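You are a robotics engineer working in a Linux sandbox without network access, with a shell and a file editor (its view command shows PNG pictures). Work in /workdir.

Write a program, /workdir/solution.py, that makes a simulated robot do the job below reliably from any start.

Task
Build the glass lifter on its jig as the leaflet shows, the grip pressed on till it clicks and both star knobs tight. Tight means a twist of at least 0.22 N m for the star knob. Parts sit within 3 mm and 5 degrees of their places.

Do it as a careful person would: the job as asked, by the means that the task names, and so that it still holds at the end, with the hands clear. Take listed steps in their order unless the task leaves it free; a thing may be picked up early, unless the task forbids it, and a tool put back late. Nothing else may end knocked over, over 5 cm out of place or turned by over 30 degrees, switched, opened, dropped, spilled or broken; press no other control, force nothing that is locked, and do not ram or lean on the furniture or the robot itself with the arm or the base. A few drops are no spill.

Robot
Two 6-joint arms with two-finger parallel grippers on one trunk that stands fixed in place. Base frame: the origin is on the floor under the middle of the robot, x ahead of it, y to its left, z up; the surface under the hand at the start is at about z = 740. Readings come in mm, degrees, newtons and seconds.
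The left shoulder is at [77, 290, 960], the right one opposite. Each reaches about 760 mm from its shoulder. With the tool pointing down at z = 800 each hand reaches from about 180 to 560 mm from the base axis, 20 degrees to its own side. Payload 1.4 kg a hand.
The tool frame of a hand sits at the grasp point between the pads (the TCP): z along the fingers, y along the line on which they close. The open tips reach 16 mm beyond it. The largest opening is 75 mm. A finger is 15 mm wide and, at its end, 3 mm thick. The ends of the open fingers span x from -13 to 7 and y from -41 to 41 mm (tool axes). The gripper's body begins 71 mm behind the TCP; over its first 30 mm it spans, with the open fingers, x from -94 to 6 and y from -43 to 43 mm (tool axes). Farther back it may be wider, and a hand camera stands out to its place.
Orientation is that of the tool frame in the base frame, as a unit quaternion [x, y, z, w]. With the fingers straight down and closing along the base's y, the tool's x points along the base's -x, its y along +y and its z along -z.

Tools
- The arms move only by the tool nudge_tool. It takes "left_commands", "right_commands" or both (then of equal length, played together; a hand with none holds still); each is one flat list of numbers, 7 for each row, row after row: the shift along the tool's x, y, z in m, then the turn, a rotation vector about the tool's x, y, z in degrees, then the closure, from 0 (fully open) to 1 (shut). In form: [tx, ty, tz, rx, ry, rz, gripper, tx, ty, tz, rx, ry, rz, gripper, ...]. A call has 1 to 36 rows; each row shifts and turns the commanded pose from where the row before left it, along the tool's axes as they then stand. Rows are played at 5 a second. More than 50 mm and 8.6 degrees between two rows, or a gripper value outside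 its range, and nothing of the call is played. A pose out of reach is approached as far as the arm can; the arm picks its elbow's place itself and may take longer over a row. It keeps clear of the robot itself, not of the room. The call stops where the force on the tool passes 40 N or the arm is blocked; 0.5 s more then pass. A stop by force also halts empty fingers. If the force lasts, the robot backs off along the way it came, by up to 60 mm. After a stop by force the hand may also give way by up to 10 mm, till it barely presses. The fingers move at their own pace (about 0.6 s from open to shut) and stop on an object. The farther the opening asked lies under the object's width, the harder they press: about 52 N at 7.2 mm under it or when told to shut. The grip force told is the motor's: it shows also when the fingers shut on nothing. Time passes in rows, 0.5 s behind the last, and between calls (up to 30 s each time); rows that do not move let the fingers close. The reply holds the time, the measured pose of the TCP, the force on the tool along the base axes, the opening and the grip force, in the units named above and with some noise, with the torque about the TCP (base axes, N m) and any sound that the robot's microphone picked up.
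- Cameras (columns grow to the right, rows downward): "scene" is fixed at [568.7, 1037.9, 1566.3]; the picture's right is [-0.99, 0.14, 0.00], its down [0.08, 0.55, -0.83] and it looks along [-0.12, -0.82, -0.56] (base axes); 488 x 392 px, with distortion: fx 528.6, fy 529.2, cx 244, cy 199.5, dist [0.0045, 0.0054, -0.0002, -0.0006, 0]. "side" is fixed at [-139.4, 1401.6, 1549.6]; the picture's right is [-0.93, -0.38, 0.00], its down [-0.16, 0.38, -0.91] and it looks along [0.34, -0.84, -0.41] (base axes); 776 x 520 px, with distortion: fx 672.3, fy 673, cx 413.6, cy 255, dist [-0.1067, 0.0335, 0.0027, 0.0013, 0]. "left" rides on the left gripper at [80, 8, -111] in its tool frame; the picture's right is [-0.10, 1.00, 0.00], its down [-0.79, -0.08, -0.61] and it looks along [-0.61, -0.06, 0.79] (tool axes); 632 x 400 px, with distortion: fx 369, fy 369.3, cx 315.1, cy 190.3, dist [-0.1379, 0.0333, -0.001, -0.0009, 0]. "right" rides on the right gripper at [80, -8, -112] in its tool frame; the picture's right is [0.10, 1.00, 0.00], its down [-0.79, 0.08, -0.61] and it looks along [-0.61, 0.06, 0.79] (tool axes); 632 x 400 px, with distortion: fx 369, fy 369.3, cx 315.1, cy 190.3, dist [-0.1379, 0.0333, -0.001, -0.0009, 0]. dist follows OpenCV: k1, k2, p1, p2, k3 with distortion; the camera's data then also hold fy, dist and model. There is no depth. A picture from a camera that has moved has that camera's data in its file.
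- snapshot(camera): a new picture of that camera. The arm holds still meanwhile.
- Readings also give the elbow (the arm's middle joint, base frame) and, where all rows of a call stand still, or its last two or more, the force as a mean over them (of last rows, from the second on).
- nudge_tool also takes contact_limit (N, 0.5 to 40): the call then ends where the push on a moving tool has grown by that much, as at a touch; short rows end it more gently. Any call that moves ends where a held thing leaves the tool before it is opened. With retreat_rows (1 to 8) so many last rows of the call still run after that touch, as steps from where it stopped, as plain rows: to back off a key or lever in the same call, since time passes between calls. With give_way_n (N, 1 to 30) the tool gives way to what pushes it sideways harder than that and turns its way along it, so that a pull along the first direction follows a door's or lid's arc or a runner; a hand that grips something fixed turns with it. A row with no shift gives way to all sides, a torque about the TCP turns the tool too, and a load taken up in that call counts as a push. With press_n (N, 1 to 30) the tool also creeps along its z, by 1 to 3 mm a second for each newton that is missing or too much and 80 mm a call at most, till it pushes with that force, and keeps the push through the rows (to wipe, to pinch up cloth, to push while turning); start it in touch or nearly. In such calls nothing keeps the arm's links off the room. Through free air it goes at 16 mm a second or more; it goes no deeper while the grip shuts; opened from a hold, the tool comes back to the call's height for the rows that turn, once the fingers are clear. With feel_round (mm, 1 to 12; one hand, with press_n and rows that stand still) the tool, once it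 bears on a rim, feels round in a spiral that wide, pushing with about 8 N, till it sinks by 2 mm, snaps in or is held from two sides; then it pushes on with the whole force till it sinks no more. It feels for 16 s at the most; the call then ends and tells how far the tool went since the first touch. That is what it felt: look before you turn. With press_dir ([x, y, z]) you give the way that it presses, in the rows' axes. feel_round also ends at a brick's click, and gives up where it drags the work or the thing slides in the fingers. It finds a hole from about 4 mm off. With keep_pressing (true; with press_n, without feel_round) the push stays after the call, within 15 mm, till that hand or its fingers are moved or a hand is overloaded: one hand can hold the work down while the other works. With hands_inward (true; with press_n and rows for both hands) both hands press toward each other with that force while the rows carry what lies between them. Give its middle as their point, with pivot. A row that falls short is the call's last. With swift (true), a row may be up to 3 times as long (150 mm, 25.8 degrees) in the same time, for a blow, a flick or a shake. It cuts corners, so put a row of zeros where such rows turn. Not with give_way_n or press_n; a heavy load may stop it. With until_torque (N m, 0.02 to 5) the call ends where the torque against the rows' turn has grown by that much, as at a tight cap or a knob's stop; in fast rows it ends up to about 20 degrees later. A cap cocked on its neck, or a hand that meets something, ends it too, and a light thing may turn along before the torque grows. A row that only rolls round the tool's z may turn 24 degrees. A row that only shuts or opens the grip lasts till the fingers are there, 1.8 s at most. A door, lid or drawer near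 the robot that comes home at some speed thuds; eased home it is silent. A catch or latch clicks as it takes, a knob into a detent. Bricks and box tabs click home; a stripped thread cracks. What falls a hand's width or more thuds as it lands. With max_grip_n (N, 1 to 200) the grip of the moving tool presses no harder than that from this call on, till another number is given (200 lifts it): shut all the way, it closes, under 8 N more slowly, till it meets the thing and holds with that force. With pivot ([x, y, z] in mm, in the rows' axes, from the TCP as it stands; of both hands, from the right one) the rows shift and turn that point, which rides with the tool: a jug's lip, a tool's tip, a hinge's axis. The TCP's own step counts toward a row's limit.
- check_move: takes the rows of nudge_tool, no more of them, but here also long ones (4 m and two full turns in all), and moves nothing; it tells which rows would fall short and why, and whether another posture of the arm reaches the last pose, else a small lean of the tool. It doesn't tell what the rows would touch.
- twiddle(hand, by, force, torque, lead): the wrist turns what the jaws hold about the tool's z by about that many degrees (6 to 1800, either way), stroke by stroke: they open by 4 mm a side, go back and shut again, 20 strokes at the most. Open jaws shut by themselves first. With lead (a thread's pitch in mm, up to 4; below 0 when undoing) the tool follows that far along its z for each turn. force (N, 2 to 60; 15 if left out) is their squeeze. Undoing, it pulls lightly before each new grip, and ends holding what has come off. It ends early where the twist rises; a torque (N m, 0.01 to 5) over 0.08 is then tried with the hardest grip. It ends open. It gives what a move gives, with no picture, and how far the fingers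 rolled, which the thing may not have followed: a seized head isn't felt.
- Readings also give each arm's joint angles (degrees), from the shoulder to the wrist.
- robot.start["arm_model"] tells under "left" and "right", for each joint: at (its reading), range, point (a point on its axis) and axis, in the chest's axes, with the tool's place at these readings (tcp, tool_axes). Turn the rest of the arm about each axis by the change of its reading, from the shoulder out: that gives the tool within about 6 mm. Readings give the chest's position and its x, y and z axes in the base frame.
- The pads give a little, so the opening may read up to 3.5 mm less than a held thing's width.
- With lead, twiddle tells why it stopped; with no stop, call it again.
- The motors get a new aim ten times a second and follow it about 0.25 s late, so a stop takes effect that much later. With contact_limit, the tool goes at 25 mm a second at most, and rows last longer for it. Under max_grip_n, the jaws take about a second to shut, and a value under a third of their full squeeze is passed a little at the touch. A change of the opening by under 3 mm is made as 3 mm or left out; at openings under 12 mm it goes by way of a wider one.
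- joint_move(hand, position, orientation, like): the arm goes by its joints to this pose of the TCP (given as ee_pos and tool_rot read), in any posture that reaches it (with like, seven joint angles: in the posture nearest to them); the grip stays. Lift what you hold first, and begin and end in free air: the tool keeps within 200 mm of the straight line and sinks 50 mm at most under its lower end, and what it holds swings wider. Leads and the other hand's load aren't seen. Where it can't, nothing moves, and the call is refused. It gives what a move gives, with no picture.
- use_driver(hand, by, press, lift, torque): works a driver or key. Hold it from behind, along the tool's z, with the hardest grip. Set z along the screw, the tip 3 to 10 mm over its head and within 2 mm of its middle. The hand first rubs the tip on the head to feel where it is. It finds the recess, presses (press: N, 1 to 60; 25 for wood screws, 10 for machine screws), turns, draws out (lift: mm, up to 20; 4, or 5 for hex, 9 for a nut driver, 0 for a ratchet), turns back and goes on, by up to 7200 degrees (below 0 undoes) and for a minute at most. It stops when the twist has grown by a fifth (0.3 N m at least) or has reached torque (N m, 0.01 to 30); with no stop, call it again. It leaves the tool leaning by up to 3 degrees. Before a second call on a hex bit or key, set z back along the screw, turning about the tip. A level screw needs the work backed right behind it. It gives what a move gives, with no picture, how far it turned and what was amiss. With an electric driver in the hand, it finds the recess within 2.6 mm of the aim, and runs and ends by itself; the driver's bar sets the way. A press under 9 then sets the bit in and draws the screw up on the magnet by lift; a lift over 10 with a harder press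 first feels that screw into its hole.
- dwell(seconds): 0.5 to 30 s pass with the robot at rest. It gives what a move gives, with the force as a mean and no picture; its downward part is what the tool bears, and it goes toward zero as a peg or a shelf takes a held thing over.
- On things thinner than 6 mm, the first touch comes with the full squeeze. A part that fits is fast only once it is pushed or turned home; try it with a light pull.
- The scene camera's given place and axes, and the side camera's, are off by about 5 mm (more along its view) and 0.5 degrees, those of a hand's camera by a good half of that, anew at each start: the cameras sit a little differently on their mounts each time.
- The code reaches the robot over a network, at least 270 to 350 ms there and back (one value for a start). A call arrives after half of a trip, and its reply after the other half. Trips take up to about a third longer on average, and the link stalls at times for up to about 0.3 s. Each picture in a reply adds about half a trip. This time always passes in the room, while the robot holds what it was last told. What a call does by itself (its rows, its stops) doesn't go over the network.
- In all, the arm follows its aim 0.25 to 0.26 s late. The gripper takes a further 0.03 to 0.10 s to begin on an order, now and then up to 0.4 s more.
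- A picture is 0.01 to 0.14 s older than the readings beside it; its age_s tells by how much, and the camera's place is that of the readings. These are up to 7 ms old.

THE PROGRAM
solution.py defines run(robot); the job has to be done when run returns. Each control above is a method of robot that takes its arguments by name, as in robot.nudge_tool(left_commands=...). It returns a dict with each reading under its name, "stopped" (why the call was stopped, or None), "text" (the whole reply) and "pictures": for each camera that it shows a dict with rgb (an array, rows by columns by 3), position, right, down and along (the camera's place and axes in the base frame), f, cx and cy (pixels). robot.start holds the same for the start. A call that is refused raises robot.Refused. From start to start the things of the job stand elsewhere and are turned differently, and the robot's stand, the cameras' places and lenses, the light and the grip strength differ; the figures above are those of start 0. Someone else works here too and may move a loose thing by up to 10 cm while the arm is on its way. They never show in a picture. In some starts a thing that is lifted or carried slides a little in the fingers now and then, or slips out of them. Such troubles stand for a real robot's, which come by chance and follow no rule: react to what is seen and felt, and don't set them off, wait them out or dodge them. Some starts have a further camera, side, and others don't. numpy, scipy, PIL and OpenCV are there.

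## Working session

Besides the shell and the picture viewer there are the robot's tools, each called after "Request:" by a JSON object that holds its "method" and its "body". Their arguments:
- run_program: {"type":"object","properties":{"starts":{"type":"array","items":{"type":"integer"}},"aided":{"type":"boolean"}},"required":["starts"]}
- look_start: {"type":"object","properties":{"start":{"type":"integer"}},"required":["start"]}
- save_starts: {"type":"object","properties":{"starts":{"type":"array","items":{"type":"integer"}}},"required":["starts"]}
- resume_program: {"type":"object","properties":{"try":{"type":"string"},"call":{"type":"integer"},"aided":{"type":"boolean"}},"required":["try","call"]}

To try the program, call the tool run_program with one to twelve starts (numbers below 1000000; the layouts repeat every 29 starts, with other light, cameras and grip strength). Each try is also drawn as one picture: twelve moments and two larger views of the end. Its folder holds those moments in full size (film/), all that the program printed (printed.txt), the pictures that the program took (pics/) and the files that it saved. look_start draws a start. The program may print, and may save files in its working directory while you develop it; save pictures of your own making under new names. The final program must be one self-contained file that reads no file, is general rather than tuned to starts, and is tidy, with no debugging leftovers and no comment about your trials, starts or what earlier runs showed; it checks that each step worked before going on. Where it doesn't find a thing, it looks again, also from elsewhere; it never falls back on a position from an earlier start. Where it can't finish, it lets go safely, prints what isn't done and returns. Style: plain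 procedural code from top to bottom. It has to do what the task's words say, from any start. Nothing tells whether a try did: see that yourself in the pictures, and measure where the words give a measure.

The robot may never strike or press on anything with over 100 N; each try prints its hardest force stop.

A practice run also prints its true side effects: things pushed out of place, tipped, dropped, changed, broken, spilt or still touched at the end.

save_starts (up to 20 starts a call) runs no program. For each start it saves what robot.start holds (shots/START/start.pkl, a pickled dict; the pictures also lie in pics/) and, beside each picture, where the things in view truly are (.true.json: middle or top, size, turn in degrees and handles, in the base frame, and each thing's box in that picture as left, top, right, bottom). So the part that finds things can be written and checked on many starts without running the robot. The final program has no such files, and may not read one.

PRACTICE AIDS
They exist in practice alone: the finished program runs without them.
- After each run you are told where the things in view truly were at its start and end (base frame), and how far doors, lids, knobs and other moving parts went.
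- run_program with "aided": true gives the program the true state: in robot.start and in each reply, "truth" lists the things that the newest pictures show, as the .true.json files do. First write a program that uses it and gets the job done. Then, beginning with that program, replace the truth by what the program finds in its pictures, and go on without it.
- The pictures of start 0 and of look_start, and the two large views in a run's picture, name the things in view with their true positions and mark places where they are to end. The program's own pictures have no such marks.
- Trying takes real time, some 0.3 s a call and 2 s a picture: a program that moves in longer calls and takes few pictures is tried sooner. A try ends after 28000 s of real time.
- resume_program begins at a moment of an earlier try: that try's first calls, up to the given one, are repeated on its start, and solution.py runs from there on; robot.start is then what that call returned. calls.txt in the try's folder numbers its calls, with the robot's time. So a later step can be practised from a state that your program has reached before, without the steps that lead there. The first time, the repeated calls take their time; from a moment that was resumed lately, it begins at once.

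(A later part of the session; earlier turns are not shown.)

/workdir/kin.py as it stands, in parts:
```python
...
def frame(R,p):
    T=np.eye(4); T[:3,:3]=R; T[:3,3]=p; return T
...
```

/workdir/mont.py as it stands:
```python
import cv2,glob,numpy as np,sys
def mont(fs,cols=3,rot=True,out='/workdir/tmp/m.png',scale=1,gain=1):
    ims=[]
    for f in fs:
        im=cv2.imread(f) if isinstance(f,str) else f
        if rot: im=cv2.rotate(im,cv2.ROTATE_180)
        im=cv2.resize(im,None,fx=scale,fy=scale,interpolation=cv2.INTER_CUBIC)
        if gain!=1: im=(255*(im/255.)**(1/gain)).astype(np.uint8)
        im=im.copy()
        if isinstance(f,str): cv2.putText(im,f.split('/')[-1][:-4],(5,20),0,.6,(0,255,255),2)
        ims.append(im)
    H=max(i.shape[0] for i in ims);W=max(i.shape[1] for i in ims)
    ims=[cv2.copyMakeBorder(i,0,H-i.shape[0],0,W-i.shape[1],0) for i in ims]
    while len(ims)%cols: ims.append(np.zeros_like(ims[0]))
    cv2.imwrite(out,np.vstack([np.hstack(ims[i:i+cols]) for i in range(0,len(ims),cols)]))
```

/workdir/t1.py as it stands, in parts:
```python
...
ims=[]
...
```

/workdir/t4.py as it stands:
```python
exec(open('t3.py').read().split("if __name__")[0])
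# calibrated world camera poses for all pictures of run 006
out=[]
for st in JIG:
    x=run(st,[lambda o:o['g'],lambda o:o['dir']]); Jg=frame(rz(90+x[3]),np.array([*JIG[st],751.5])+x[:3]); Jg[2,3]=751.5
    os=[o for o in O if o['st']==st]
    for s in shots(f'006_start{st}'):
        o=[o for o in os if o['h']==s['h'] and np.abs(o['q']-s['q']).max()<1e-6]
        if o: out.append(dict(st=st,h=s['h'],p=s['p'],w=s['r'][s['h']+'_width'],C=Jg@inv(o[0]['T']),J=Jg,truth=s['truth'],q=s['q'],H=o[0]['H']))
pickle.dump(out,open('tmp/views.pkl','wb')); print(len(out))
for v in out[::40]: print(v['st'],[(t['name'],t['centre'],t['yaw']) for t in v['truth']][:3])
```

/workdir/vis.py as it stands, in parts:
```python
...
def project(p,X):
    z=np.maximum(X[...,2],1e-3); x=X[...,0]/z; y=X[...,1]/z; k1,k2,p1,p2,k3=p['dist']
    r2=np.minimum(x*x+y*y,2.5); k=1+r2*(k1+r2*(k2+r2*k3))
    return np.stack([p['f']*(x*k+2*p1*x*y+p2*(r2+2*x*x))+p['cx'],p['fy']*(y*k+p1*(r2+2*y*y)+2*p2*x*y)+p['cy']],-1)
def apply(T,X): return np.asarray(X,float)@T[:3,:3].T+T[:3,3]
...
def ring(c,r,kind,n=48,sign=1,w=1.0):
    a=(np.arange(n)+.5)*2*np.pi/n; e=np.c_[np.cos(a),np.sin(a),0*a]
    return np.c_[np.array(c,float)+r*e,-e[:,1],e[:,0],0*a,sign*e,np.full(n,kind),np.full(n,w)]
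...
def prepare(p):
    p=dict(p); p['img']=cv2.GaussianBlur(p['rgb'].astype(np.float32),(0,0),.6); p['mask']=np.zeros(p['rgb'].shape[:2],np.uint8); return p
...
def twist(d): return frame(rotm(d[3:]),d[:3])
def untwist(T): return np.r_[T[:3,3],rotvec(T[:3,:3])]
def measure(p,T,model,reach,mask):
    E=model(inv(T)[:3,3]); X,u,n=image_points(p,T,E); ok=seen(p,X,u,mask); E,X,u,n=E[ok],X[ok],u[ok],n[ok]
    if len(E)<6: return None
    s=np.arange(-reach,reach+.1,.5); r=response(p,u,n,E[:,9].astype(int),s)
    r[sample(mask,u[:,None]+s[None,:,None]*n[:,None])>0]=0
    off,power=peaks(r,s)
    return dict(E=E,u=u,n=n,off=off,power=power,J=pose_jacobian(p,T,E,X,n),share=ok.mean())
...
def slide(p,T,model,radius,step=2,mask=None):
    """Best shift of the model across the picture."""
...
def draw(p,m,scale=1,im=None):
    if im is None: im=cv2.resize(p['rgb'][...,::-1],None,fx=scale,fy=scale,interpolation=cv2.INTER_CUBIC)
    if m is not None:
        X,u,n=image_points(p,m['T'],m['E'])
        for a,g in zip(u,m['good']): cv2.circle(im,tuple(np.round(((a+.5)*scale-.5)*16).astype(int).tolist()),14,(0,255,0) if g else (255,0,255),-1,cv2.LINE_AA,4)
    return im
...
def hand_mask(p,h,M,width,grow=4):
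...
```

```bash
cd /workdir; cat > shape.py <<'EOF'
from scipy.spatial import ConvexHull
def unit(v): return v/(np.linalg.norm(v,axis=-1,keepdims=True)+1e-12)
def lines(A,B,out,kind,weight,n1,n2,crease,step):
    """Sample rows along segments: point, direction, outward, kind, weight, the two face normals, crease kind."""
    A,B=np.atleast_2d(A).astype(float),np.atleast_2d(B).astype(float)
    n=np.maximum(1,np.round(np.linalg.norm(B-A,axis=1)/step-.13)).astype(int); i=np.repeat(np.arange(len(A)),n)
    s=(np.arange(len(i))-np.repeat(np.cumsum(n)-n,n)+.5)/n[i]
    wide=lambda v,k:np.broadcast_to(np.asarray(v,float).reshape(-1,k),(len(A),k))[i]
    return np.c_[A[i]+s[:,None]*(B-A)[i],unit(B-A)[i],unit(wide(out,3)),wide(kind,1),wide(weight,1),wide(n1,3),wide(n2,3),wide(crease,1)]
def circle(r,z,x=0,n=48):
    a=(np.arange(n)+.5)*2*np.pi/n
    return np.c_[x+r*np.cos(a),r*np.sin(a),z+0*a]
def oblong(x0,x1,w,z): return np.array([[x1,w,z],[x0,w,z],[x0,-w,z],[x1,-w,z]],float)
def loft(rings,kind,weight=1.0,step=3.0,crease=.4,core=None):
    """A solid drawn through a stack of outlines: its edges, corners and bounding planes."""
    R=np.array(rings,float); N=np.roll(R,-1,1); axis=R[-1].mean(0)-R[0].mean(0)
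    cap=unit(np.cross(R[0]-R[0].mean(0),N[0]-R[0].mean(0)).sum(0)); turn=np.sign(cap@axis); cap=cap*turn
    F=turn*unit(np.cross(N[1:]-R[:-1],R[1:]-N[:-1])); caps=np.tile(cap,(1,R.shape[1],1)); bands=np.concatenate([-caps,F,caps])
    A,B,n1,n2=(np.vstack([a.reshape(-1,3),b.reshape(-1,3)]) for a,b in((R,R[:-1]),(N,R[1:]),(bands[:-1],F),(bands[1:],np.roll(F,1,1))))
    sharp=((n1*n2).sum(1)<.8)*crease
    V=R.reshape(-1,3); planes=np.unique(ConvexHull(V if core is None else np.vstack(core)).equations.round(5),axis=0)
    return dict(edges=lines(A,B,n1+n2,kind,weight,n1,n2,sharp,step),corners=[V],planes=[planes])
def mark(ring,kind,weight=1.0,step=3.0,keep=slice(None)):
    """A level outline drawn on a surface."""
    B=np.roll(ring,-1,0); up=[0,0,1.0]
    return dict(edges=lines(ring[keep],B[keep],np.cross(B-ring,up)[keep],kind,weight,up,up,-1,step),corners=[],planes=[])
def join(*parts): return dict(edges=np.vstack([s['edges'] for s in parts]),corners=sum((s['corners'] for s in parts),[]),planes=sum((s['planes'] for s in parts),[]))
def moved(T,s):
    E=s['edges'].copy(); R=T[:3,:3]
    for k in(0,3,6,11,14): E[:,k:k+3]=E[:,k:k+3]@R.T
    E[:,:3]+=T[:3,3]
    return dict(edges=E,corners=[apply(T,V) for V in s['corners']],planes=[P@inv(T) for P in s['planes']])
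def crossings(s,X,eye,inset=.35):
    """For each point: is a solid in front of it, and is one behind it, as seen from the eye?"""
    front,back=np.zeros(len(X),bool),np.zeros(len(X),bool)
    for P in s['planes']:
        at=P[:,:3]@eye+P[:,3]+inset; rate=(X-eye)@P[:,:3].T; t=-at/np.where(rate==0,1e-12,rate)
        enter=np.where(rate<0,t,0).max(1); hit=enter<np.where(rate>=0,t,9).min(1)
        front|=hit&(enter<1); back|=hit&(enter>=1)
    return front,back
def outline(s,eye):
    """The edges of a shape that show from the eye."""
    E=s['edges']; v=unit(eye-E[:,:3]); f1,f2=(v*E[:,11:14]).sum(1),(v*E[:,14:17]).sum(1)
    rim=f1*f2<0; idx=np.flatnonzero((rim|((np.minimum(f1,f2)>.15)&(E[:,17]!=0)))&(np.abs((v*E[:,3:6]).sum(1))<.95))
    E,rim=E[idx].copy(),rim[idx]; front,back=crossings(s,E[:,:3],eye)
    inner=(E[:,17]>=0)&(back|~rim); E[inner,9]=ANY; E[inner,10]*=np.where(rim,.4,E[:,17])[inner]
    E[:,17]=idx
    return E[~front]
def model_of(s): return lambda eye:outline(s,eye)
EOF
cat > parts.py <<'EOF'
G=dict(jl=194.6,jw=59.68,jh=11.,jr=45.52,tab1=59.,
 pr=45.,ph=6.,pi=28.5,ps=6.,pz=27.,pz2=31.,pst=4.,ptop=47.,ptl=58.,ptw=5.5,pth=4.,ptb=0.,
 br=46.,bh=3.,bc=19.,bcz=23.,bb=15.,bz=28.,bq=6.4,sx=50.,sx2=60.,sw=14.,sz=52.,rx=94.,rz=18.,ux=80.,uz=8.,uz2=30.,bw=12.,bt=47.,bl=32.,bch=2.,
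 gl=49.5,gw=14.5,gh=14.,gc=1.5,
 kr=19.5,ka=1.8,kz=7.,kh=18.,kc=.8,kq=4.,khub=10.,
 cr=12.5,ch=14.,ci=10.)
def make_pad():
    g=G; sq=lambda w,z:oblong(-w,w,w,z)
    return join(loft([circle(g['pr'],0,n=72),circle(g['pr'],g['ph'],n=72)],DARK,crease=.2),mark(circle(g['pi'],g['ph']),ANY),
        loft([oblong(43,g['ptl'],g['ptw'],g['ptb']),oblong(43,g['ptl'],g['ptw'],g['pth'])],DARK,step=2,crease=0),
        loft([sq(g['ps'],g['ph']),sq(g['ps'],g['pz']),sq(3,g['pz2'])],ANY,.6),loft([circle(g['pst'],g['pz2']-1,n=16),circle(g['pst'],g['ptop']-.5,n=16)],ANY,.5,crease=0))
def make_body():
    g=G; prof=[(g['sx'],g['sz']),(g['sx2'],g['sz']),(g['rx'],g['rz']),(g['ux'],g['uz']),(g['sx'],g['uz2'])]
    end=join(loft([circle(g['br'],0,120,72),circle(g['br'],g['bh'],120,72),circle(g['bc'],g['bcz'],120,72)],YELLOW,step=4),
        loft([circle(g['bb'],g['bcz']-2,120,32),circle(g['bb'],g['bz'],120,32)],YELLOW),mark(oblong(120-g['bq'],120+g['bq'],g['bq'],g['bz']),DARK,1.5,2),
        loft([[(x,y,z) for x,z in prof] for y in(-g['sw'],g['sw'])],YELLOW))
    w,t,l,c=g['bw'],g['bt'],g['bl'],g['bch']; prof=[(w,t-c),(w-c,t),(c-w,t),(-w,t-c),(-w,l+c),(c-w,l),(w-c,l),(w,l+c)]
    return join(end,moved(frame(rz(180),0),end),loft([[(x,y,z) for y,z in prof] for x in(-51,51)],YELLOW,step=4,crease=0))
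def make_grip():
    g=G; w,h,c=g['gw'],g['gh'],g['gc']; prof=[(w,0),(w,h-c),(w-c,h),(c-w,h),(-w,h-c),(-w,0)]
    s=loft([[(x,y,z) for y,z in prof] for x in(-g['gl'],g['gl'])],DARK,step=2.5,crease=0); E=s['edges']
    s['edges']=E[(E[:,2]>.1)|(np.abs(E[:,3])>.9)]
    return s
def make_knob():
    g=G; a=(np.arange(56)+.5)*2*np.pi/56; r=g['kr']+g['ka']*np.cos(7*a)
    return join(loft([circle(r,g['kz'],n=56),circle(r,g['kh']-g['kc'],n=56),circle(r-g['kc'],g['kh'],n=56)],RED,crease=0,core=[circle(17.5,g['kz']),circle(17.5,g['kh'])]),
        mark(circle(g['kq'],g['kh'],n=20),DARK,1.5),loft([circle(g['khub'],0,n=24),circle(g['khub'],g['kz'],n=24)],RED,.3,crease=0))
def make_spring():
    g=G
    return join(loft([circle(g['cr']-1,0,n=40),circle(g['cr'],1.2,n=40),circle(g['cr'],g['ch']-1.2,n=40),circle(g['cr']-1,g['ch'],n=40)],ANY,step=1.5,crease=0))
def make_jig():
    g=G; a=np.abs((np.arange(72)+.5)*5-180)
    seat=join(mark(circle(g['jr'],0,120,72),LINE,keep=(a<158)&(np.abs(a-55)>9),step=4),mark(oblong(167,120+g['tab1'],4,0),DARK,step=2,keep=[3]))
    s=loft([oblong(-g['jl'],g['jl'],g['jw'],-g['jh']),oblong(-g['jl'],g['jl'],g['jw'],0)],WARM,step=5,crease=1); s['edges'][s['edges'][:,2]<-1,10]=.2
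    return join(s,seat,moved(frame(rz(180),0),seat))
MAKE=dict(pad=make_pad,body=make_body,grip=make_grip,knob=make_knob,spring=make_spring,jig=make_jig)
def cover(p,T,s,mask):
    for V in s['corners']:
        X=apply(T,V)
        if X[:,2].min()>15 and (np.hypot(X[:,0],X[:,1])/X[:,2]).min()<1.5: cv2.fillConvexPoly(mask,cv2.convexHull(np.round(np.clip(project(p,X),-3000,3000)).astype(np.int32)),1)
    return mask
EOF
cat > t6.py <<'EOF'
import sys
exec(open('crops.py').read().split('if __name__')[0]); exec(open('shape.py').read()); exec(open('parts.py').read())
MM=pickle.load(open('tmp/mounts.pkl','rb'))
name=sys.argv[1]; names=sys.argv[2].split(',')
S=MAKE[name](); obs=[]; t0=time.time()
for v in V:
    p=None
    for t in v['truth']:
        if name not in t['name']: continue
        c=np.array(t['centre'],float); c[2]=740
        if name=='pad': c-=rz(t['yaw'])@[6.5,0,0]
        T0=inv(v['C'])@frame(rz(t['yaw']),c)
        if np.linalg.norm(T0[:3,3])>(420 if name!='body' else 450) or T0[2,3]<80: continue
        if p is None: p=prepare(v['p']); p['mask']=hand_mask(p,v['h'],MM[v['st'],v['h']],v['w'],7)
        mod=model_of(S); m=measure(p,T0,mod,2,p['mask'])
        if m is None or m['share']<(.7 if name!='body' else .3): continue
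        T,sc=slide(p,T0,mod,20,2)
        m=fit(p,T0,mod,[10,10,.7,.15,.15,.01 if name=='spring' else 3],T,(8,5,3,2.5))
        if m is not None: obs.append([p,m,T0,(v['st'],tuple(c)),v])
print(len(obs),time.time()-t0,np.percentile([o[1]['score'] for o in obs],[5,25,50,75,95]))
def step():
    A=np.zeros((len(names),)*2); b=np.zeros(len(names)); D=[]
    for n in names:
        G[n]+=1e-4; D.append((MAKE[name]()['edges'][:,:3]-S['edges'][:,:3])/1e-4); G[n]-=1e-4
    D=np.array(D)
    for p,m,T0,key,v in obs:
        if m['score']<.35: continue
        K=(D[:,m['E'][:,17].astype(int)]*m['J'][None,:,:3]).sum(2).T; w=m['w']; J=m['J']; P=np.diag(1/np.square(SIG))*.42
        Hi=np.linalg.inv((J*w[:,None]).T@J+P); B=(K*w[:,None]).T@J
        A+=(K*w[:,None]).T@K-B@Hi@B.T; b+=K.T@(w*m['e'])
    d=np.linalg.solve(A+np.eye(len(names))*2,b)
    for n,x in zip(names,np.clip(d,-1.5,1.5)): G[n]+=x
SIG=[1,1,.7,.15,.15,.01 if name=='spring' else .3 if name!='knob' else 1]
for it in range(int(sys.argv[3])):
    mean={}
    for key in {o[3] for o in obs}:
        os=[o for o in obs if o[3]==key]; d=np.array([untwist(inv(o[2])@o[1]['T']) for o in os]); md=np.median(d,0); md[2:5]=0; mean[key]=md
        if it==int(sys.argv[3])-1: print(key[0],np.array(key[1]),len(os),(os[0][4]['C']@os[0][2])[:3,:3]@md[:3],md[5].round(2),'spread',np.median(np.abs(d-md),0))
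    for o in obs:
        m=fit(o[0],o[2]@twist(mean[o[3]]),model_of(S),SIG,o[1]['T'],(5,3,2.5) if it<5 else(2.5,))
        if m is not None: o[1]=m
    step(); S=MAKE[name]()
    if it%3==2: print({n:round(float(G[n]),2) for n in names},np.percentile([o[1]['score'] for o in obs],[5,25,50,75,95]))
obs.sort(key=lambda o:np.linalg.norm(o[2][:3,3])); ims=[]
for o in obs[:len(obs)*2//3:max(1,len(obs)//18)][:12 if name!='body' else 6]:
    m=o[1]; u=m['u']; c=(u.max(0)+u.min(0))/2; r=max(u.max(0)-u.min(0))/2+8; sc=(200 if name!='body' else 300)/r
    im=draw(o[0],m,sc); ims.append(cv2.getRectSubPix(im,(400,400) if name!='body' else(600,600),tuple((c*sc).tolist())))
mont(ims,4 if name!='body' else 3)
EOF
python t6.py pad pr,ph,pi,ps,pz,pst,ptop,ptl,ptw,pth,ptb 9
```

```text
37 3.8792173862457275 [0.6  0.65 0.71 0.77 0.85]
{'pr': 45.12, 'ph': 5.8, 'pi': 30.12, 'ps': 6.02, 'pz': 25.75, 'pst': 4.08, 'ptop': 45.82, 'ptl': 57.66, 'ptw': 5.69, 'pth': 3.31, 'ptb': -0.15} [0.87 0.89 0.92 0.94 0.96]
{'pr': 45.13, 'ph': 5.78, 'pi': 30.14, 'ps': 6.03, 'pz': 25.45, 'pst': 4.09, 'ptop': 45.6, 'ptl': 57.67, 'ptw': 5.71, 'pth': 3.24, 'ptb': -0.23} [0.87 0.9  0.92 0.94 0.96]
5 [355.6 189.4 740. ] 3 [11.35 -2.91  0.  ] -1.42 spread [0.57 0.33 0.41 0.06 0.04 0.01]
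15 [ 336.35 -491.64  740.  ] 1 [-6.93 -3.32 -0.  ] 0.35 spread [0.   0.   0.02 0.01 0.04 0.  ]
10 [ 330.84 -385.85  740.  ] 2 [ 0.4  -4.96 -0.  ] -0.62 spread [0.39 0.17 0.31 0.02 0.01 0.07]
0 [ 420.26 -279.95  740.  ] 9 [-0.6  -7.58 -0.  ] -1.36 spread [0.3  0.13 0.33 0.05 0.04 0.01]
5 [ 276.97 -365.57  740.  ] 5 [ 0.69 -2.26 -0.  ] -1.04 spread [0.02 0.24 0.02 0.02 0.01 0.02]
1 [366.56 313.49 740.  ] 2 [-1.11  2.94  0.  ] 0.77 spread [0.01 0.24 0.16 0.02 0.03 0.01]
15 [378.46 184.32 740.  ] 6 [-3.02 -2.76 -0.  ] -0.08 spread [0.31 0.08 0.35 0.02 0.03 0.01]
12 [ 301.5  -366.23  740.  ] 1 [-7.34 -6.71  0.  ] -0.77 spread [0.   0.   0.12 0.02 0.01 0.  ]
0 [491.74 275.95 740.  ] 3 [ 8.66 -7.42  0.  ] -0.7 spread [0.33 0.12 0.46 0.06 0.02 0.02]
1 [ 281.5  -269.23  740.  ] 5 [5.21 0.21 0.  ] 0.53 spread [0.02 0.26 0.18 0.02 0.01 0.04]
{'pr': 45.13, 'ph': 5.78, 'pi': 30.14, 'ps': 6.03, 'pz': 25.35, 'pst': 4.09, 'ptop': 45.56, 'ptl': 57.69, 'ptw': 5.71, 'pth': 3.2, 'ptb': -0.29} [0.87 0.9  0.92 0.94 0.96]
```

View /workdir/tmp/m.png

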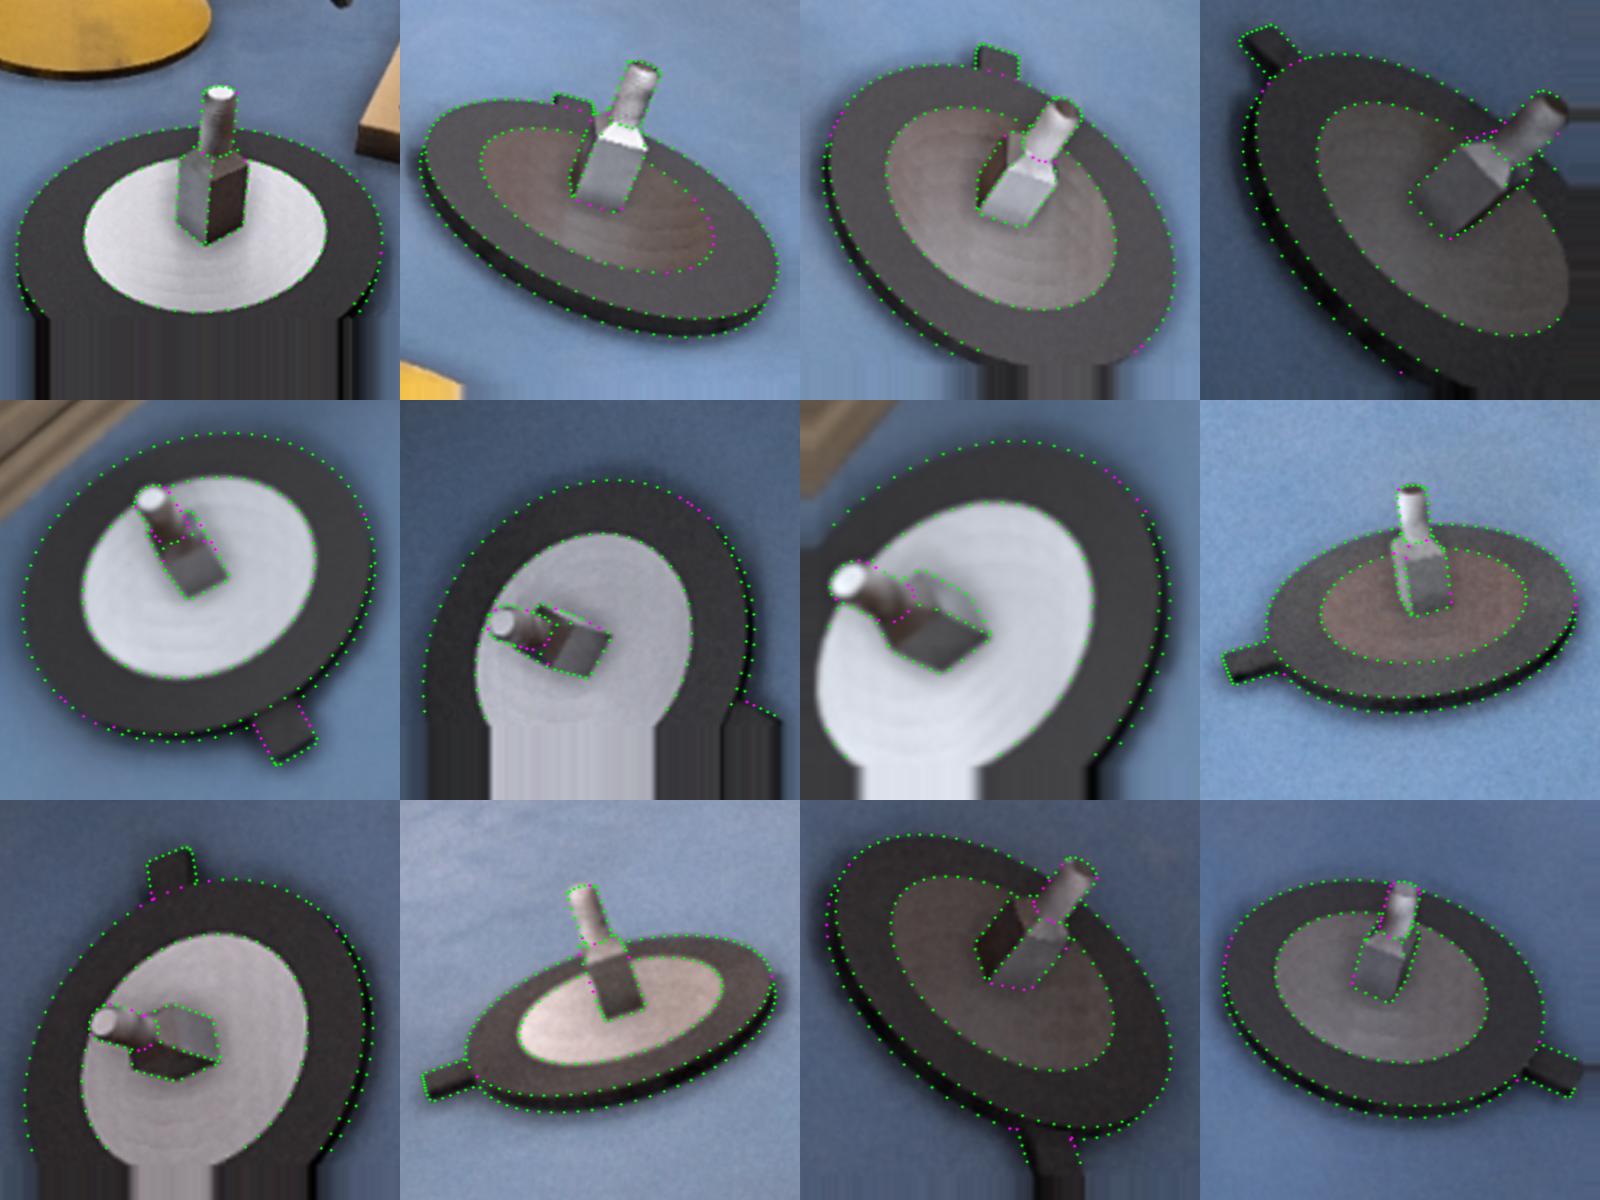

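```bash
cd /workdir; sed -i "s/pr=45.,ph=6.,pi=28.5,ps=6.,pz=27.,pz2=31.,pst=4.,ptop=47.,ptl=58.,ptw=5.5,pth=4.,ptb=0./pr=45.,ph=6.,pi=30.,ps=6.,pz=25.5,pz2=30.5,pst=4.,ptop=46.3,ptl=57.7,ptw=5.7,pth=3.3,ptb=0./" parts.py
python t6.py body br,bh,bc,bcz,bb,bz,bq,sx,sx2,sw,sz,rx,rz,ux,uz,uz2,bw,bt,bl,bch 15; cp tmp/m.png tmp/m1.png
```

```text
273 19.728296518325806 [0.48 0.56 0.61 0.66 0.73]
{'br': 45.95, 'bh': 2.71, 'bc': 18.52, 'bcz': 22.55, 'bb': 16.05, 'bz': 24.84, 'bq': 6.34, 'sx': 49.93, 'sx2': 61.07, 'sw': 13.55, 'sz': 50.68, 'rx': 94.29, 'rz': 15.44, 'ux': 78.27, 'uz': 4.46, 'uz2': 29.54, 'bw': 10.9, 'bt': 45.59, 'bl': 31.1, 'bch': 1.05} [0.8  0.86 0.89 0.92 0.96]
{'br': 46.02, 'bh': 1.8, 'bc': 15.93, 'bcz': 23.93, 'bb': 16.13, 'bz': 23.89, 'bq': 6.35, 'sx': 49.91, 'sx2': 61.08, 'sw': 13.56, 'sz': 49.87, 'rx': 94.49, 'rz': 14.32, 'ux': 75.88, 'uz': 2.03, 'uz2': 29.83, 'bw': 10.89, 'bt': 44.67, 'bl': 30.3, 'bch': 0.92} [0.84 0.89 0.92 0.95 0.98]
{'br': 46.06, 'bh': 1.3, 'bc': 15.48, 'bcz': 23.78, 'bb': 16.15, 'bz': 23.43, 'bq': 6.35, 'sx': 49.9, 'sx2': 61.07, 'sw': 13.57, 'sz': 49.43, 'rx': 94.51, 'rz': 13.81, 'ux': 75.62, 'uz': 1.42, 'uz2': 29.54, 'bw': 10.9, 'bt': 44.23, 'bl': 29.82, 'bch': 0.92} [0.86 0.91 0.93 0.96 0.98]
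{'br': 46.09, 'bh': 1.14, 'bc': 15.5, 'bcz': 23.6, 'bb': 16.15, 'bz': 23.25, 'bq': 6.35, 'sx': 49.9, 'sx2': 61.08, 'sw': 13.58, 'sz': 49.29, 'rx': 94.55, 'rz': 13.62, 'ux': 75.6, 'uz': 1.27, 'uz2': 29.39, 'bw': 10.9, 'bt': 44.08, 'bl': 29.66, 'bch': 0.92} [0.85 0.9  0.93 0.96 0.99]
0 [362.  -1. 740.] 3 [ 3.62 -6.41 -0.  ] -0.46 spread [0.18 0.27 1.5  0.05 0.11 0.03]
12 [296.   8. 740.] 39 [-1.43 -6.38  0.  ] -0.85 spread [0.51 0.29 0.94 0.05 0.11 0.06]
10 [310. -54. 740.] 4 [ 3.23 -5.18 -0.  ] -0.08 spread [0.29 0.25 0.73 0.05 0.1  0.01]
5 [ 316. -105.  740.] 50 [ 5.77 -2.66 -0.  ] -1.0 spread [0.62 0.3  1.04 0.05 0.12 0.06]
10 [327.  25. 740.] 45 [ 3.11 -4.24  0.  ] -0.57 spread [0.59 0.37 0.89 0.04 0.07 0.04]
0 [334. -63. 740.] 34 [ 1.66 -5.21  0.  ] -1.16 spread [0.66 0.56 0.93 0.04 0.09 0.07]
15 [312. -85. 740.] 47 [-4.05 -2.84  0.  ] 0.03 spread [0.55 0.47 1.   0.04 0.12 0.07]
1 [263.  14. 740.] 51 [1.75 0.83 0.  ] 1.08 spread [0.59 0.21 1.08 0.04 0.11 0.05]
{'br': 46.09, 'bh': 1.13, 'bc': 15.53, 'bcz': 23.59, 'bb': 16.15, 'bz': 23.27, 'bq': 6.36, 'sx': 49.89, 'sx2': 61.06, 'sw': 13.58, 'sz': 49.29, 'rx': 94.53, 'rz': 13.63, 'ux': 75.59, 'uz': 1.28, 'uz2': 29.38, 'bw': 10.9, 'bt': 44.09, 'bl': 29.65, 'bch': 0.93} [0.86 0.91 0.93 0.96 0.98]
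```

View /workdir/tmp/m1.png

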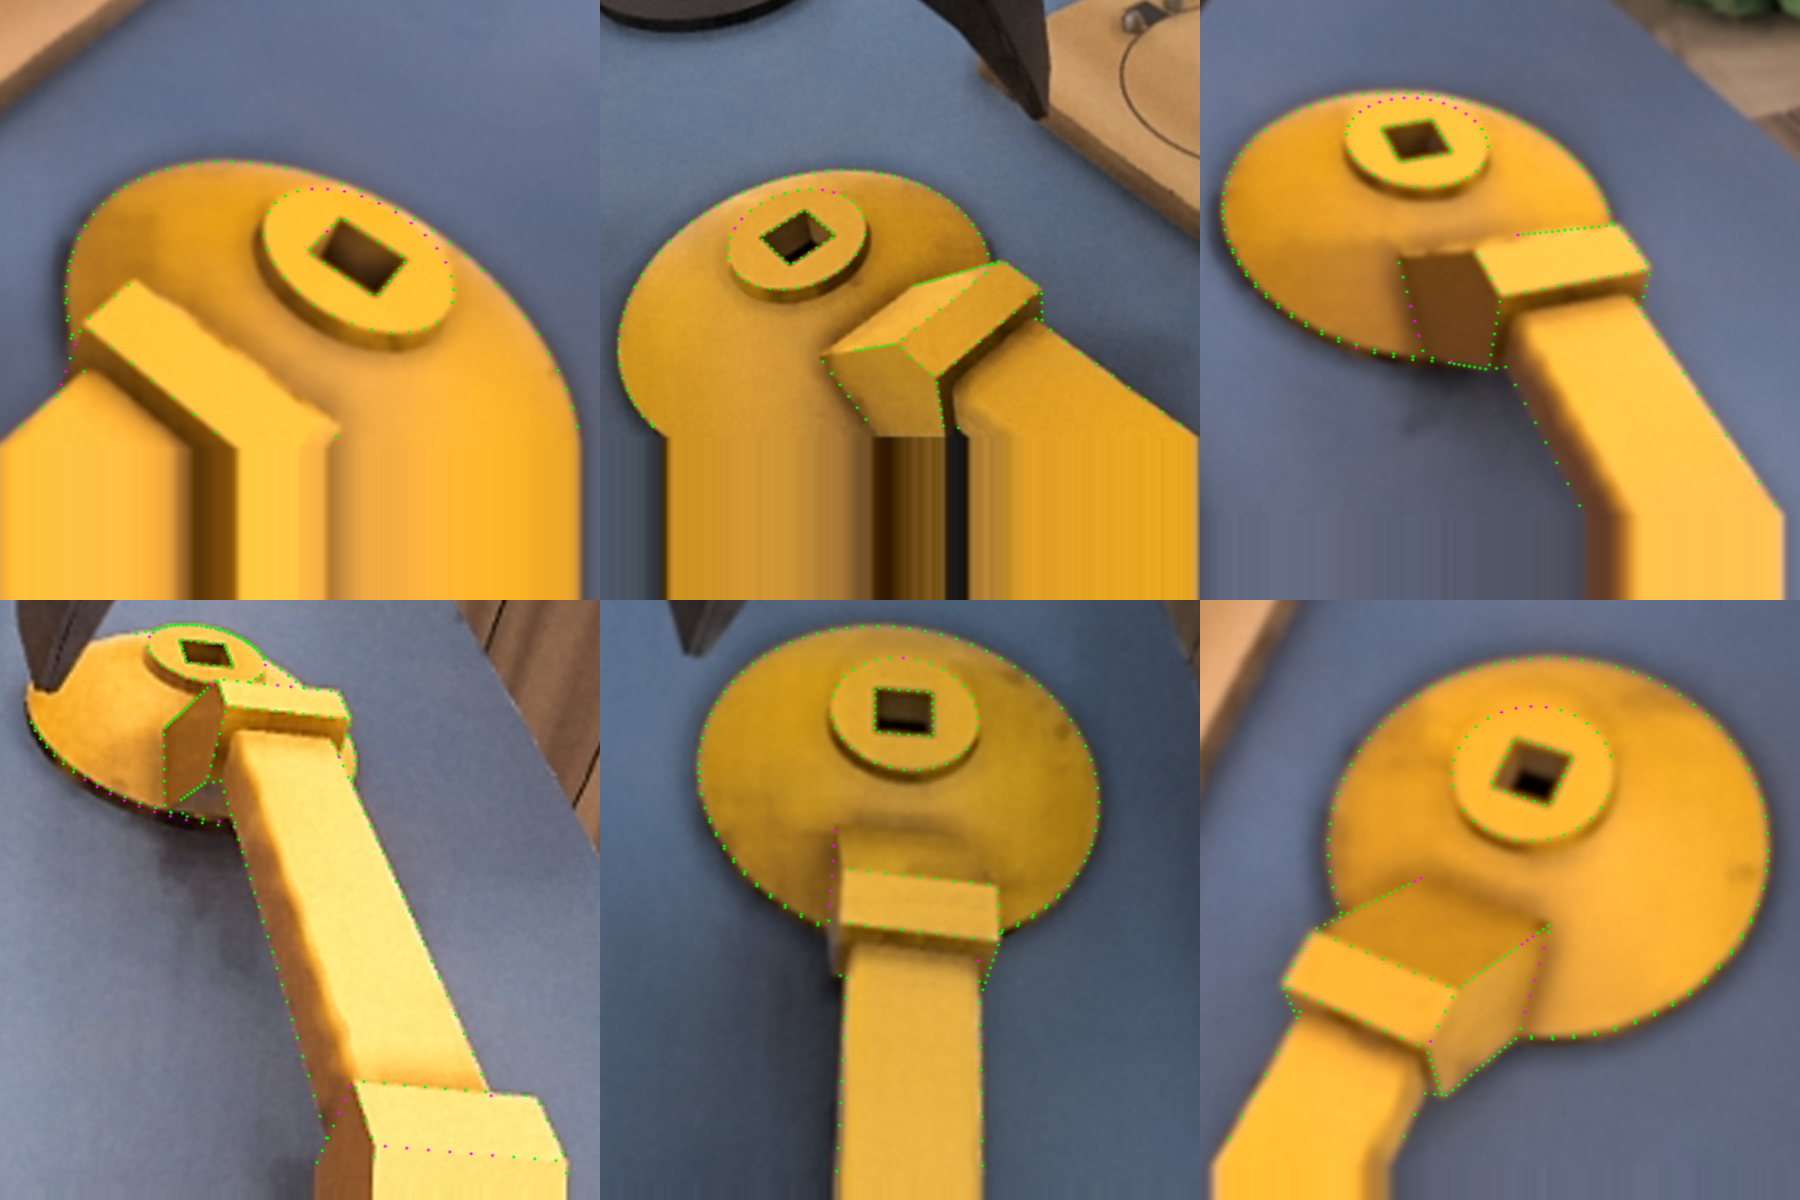

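```bash
cd /workdir; python - <<'EOF'
s=open('parts.py').read()
s=s.replace("br=46.,bh=3.,bc=19.,bcz=23.,bb=15.,bz=28.,bq=6.4,sx=50.,sx2=60.,sw=14.,sz=52.,rx=94.,rz=18.,ux=80.,uz=8.,uz2=30.,bw=12.,bt=47.,bl=32.,bch=2.,",
"br=46.,bh=3.5,bmz=15.,bcz=22.,bb=16.1,bz=26.,bq=6.35,sx=49.9,sx2=61.,sw=13.6,sz=52.,rx=94.5,rz=16.3,ux=75.6,uz=4.,uz2=32.1,bw=10.9,bt=46.8,bl=32.3,bch=.9,b0=0.,")
s=s.replace("loft([circle(g['br'],0,120,72),circle(g['br'],g['bh'],120,72),circle(g['bc'],g['bcz'],120,72)],YELLOW,step=4),","cup,")
s=s.replace("    end=join(cup","    cup=loft([circle(g['br'],g['b0'],120,72),circle(g['br'],g['bh'],120,72),circle(30,g['bmz'],120,72),circle(15.5,g['bcz'],120,72)],YELLOW,step=4); E=cup['edges']; E[E[:,2]<g['b0']+.1,9:11]=ANY,.3\n    end=join(cup")
open('parts.py','w').write(s)
EOF
sed -i 's/751\.5/752./g' t4.py; python t4.py >/dev/null
python t6.py body br,bh,bmz,bb,bz,bq,sx,sx2,sw,rx,rz,ux,uz,uz2,bw,bt,bl,bch,b0 6 | tail -10 &
sleep 1; python t6.py grip gl,gw,gh,gc 6; cp tmp/m.png tmp/m2.png;  python t6.py knob kr,ka,kz,kh,kc,kq 6; cp tmp/m.png tmp/m3.png; wait; python t6.py spring cr,ch 6; cp tmp/m.png tmp/m4.png; python -c "
from mont import mont
mont(['tmp/m2.png','tmp/m3.png','tmp/m4.png'],1,False,scale=.6)"
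```

```text
16 1.1805884838104248 [0.91 0.94 0.96 0.98 1.  ]
{'gl': 48.78, 'gw': 14.5, 'gh': 13.53, 'gc': 1.19} [0.94 1.   1.   1.   1.  ]
1 [ 516. -210.  740.] 11 [4.56 3.91 0.  ] 0.96 spread [0.13 0.08 0.13 0.   0.   0.03]
15 [ 459. -402.  740.] 5 [-6.08 -3.05  0.  ] -0.29 spread [0.07 0.07 0.16 0.   0.01 0.03]
{'gl': 48.74, 'gw': 14.51, 'gh': 13.49, 'gc': 1.15} [0.94 0.99 1.   1.   1.  ]
70 3.697406530380249 [0.61 0.69 0.75 0.8  0.83]
{'kr': 19.65, 'ka': 1.16, 'kz': 7.31, 'kh': 18.12, 'kc': 1.4, 'kq': 3.91} [0.77 0.82 0.86 0.87 0.91]
12 [ 616. -234.  740.] 12 [ -5.85 -11.06   0.  ] 11.28 spread [0.08 0.18 0.12 0.01 0.01 0.1 ]
0 [606. 180. 740.] 13 [  5.29 -10.    -0.  ] 11.53 spread [0.09 0.19 0.19 0.01 0.01 0.11]
15 [ 371. -389.  740.] 7 [-6.41 -2.93  0.  ] 11.62 spread [0.09 0.1  0.06 0.   0.01 0.15]
10 [456. 171. 740.] 15 [ 4.15 -5.71  0.  ] 11.18 spread [0.24 0.13 0.15 0.01 0.   0.14]
5 [473. 188. 740.] 1 [11.11 -6.96 -0.  ] 12.04 spread [0.   0.   0.1  0.01 0.01 0.  ]
1 [531. 153. 740.] 13 [-0.17  3.05  0.  ] 12.36 spread [0.18 0.12 0.12 0.01 0.01 0.08]
5 [ 578. -356.  740.] 9 [ 0.29 -7.28 -0.  ] 10.97 spread [0.13 0.07 0.16 0.01 0.01 0.1 ]
{'kr': 19.67, 'ka': 1.11, 'kz': 7.48, 'kh': 18.24, 'kc': 1.46, 'kq': 3.91} [0.78 0.82 0.85 0.89 0.94]
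{'br': 45.96, 'bh': 3.96, 'bmz': 15.85, 'bb': 16.09, 'bz': 26.02, 'bq': 6.33, 'sx': 49.91, 'sx2': 61.08, 'sw': 13.51, 'rx': 94.57, 'rz': 16.41, 'ux': 75.62, 'uz': 4.19, 'uz2': 32.2, 'bw': 10.85, 'bt': 46.79, 'bl': 32.47, 'bch': 0.91, 'b0': 0.05} [0.83 0.89 0.93 0.94 0.97]
0 [362.  -1. 740.] 3 [ 3.35 -6.99 -0.  ] -0.43 spread [0.5  0.13 0.07 0.01 0.02 0.11]
12 [296.   8. 740.] 39 [-1.24 -6.04  0.  ] -0.87 spread [0.26 0.24 0.42 0.05 0.03 0.06]
10 [310. -54. 740.] 4 [ 3.58 -4.09  0.  ] -0.13 spread [0.24 0.15 0.41 0.04 0.08 0.03]
5 [ 316. -105.  740.] 50 [ 6.09 -2.29 -0.  ] -1.03 spread [0.31 0.18 0.41 0.04 0.03 0.06]
10 [327.  25. 740.] 45 [ 3.34 -3.95  0.  ] -0.58 spread [0.25 0.22 0.4  0.04 0.05 0.06]
0 [334. -63. 740.] 35 [ 2.12 -5.75  0.  ] -1.13 spread [0.31 0.2  0.33 0.02 0.03 0.07]
15 [312. -85. 740.] 47 [-3.85 -2.41  0.  ] -0.01 spread [0.28 0.18 0.43 0.05 0.04 0.07]
1 [263.  14. 740.] 50 [2.18 0.77 0.  ] 1.08 spread [0.13 0.13 0.29 0.05 0.05 0.06]
{'br': 45.96, 'bh': 3.96, 'bmz': 15.91, 'bb': 16.08, 'bz': 26.02, 'bq': 6.33, 'sx': 49.91, 'sx2': 61.08, 'sw': 13.51, 'rx': 94.58, 'rz': 16.4, 'ux': 75.61, 'uz': 4.2, 'uz2': 32.2, 'bw': 10.85, 'bt': 46.79, 'bl': 32.47, 'bch': 0.91, 'b0': 0.05} [0.83 0.89 0.92 0.94 0.97]
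154 3.819845199584961 [0.49 0.62 0.72 0.83 0.93]
{'cr': 12.36, 'ch': 13.93} [0.55 0.63 0.75 0.87 0.95]
12 [ 402. -357.  740.] 5 [-7.81 -5.7  -0.  ] 0.0 spread [0.47 0.67 0.18 0.   0.   0.  ]
5 [ 480. -370.  740.] 8 [-0.15 -5.84 -0.  ] -0.0 spread [1.22 0.59 0.3  0.   0.   0.  ]
0 [ 581. -114.  740.] 35 [ 1.24 -9.75 -0.  ] -0.0 spread [0.2  0.41 0.18 0.   0.   0.  ]
12 [429. 193. 740.] 8 [ 1.52 -8.95  0.  ] -0.0 spread [0.45 0.13 0.18 0.   0.   0.  ]
0 [663. -29. 740.] 18 [  3.06 -11.45  -0.  ] 0.0 spread [0.26 0.36 0.42 0.   0.   0.  ]
15 [568. -50. 740.] 31 [-4.02 -4.5   0.  ] 0.0 spread [0.46 0.22 0.24 0.   0.   0.  ]
10 [566.  73. 740.] 24 [ 3.11 -6.21 -0.  ] 0.0 spread [0.7  0.75 0.45 0.   0.   0.  ]
1 [212. 264. 740.] 2 [-0.82 -2.67  0.  ] -0.0 spread [0.07 0.14 0.22 0.01 0.01 0.  ]
10 [ 337. -282.  740.] 10 [ 1.91 -4.01 -0.  ] 0.0 spread [0.34 0.34 0.17 0.   0.   0.  ]
15 [ 584. -314.  740.] 13 [-6.33 -4.83  0.  ] -0.0 spread [0.26 0.11 0.3  0.   0.   0.  ]
{'cr': 12.31, 'ch': 13.82} [0.55 0.64 0.78 0.87 0.94]
```

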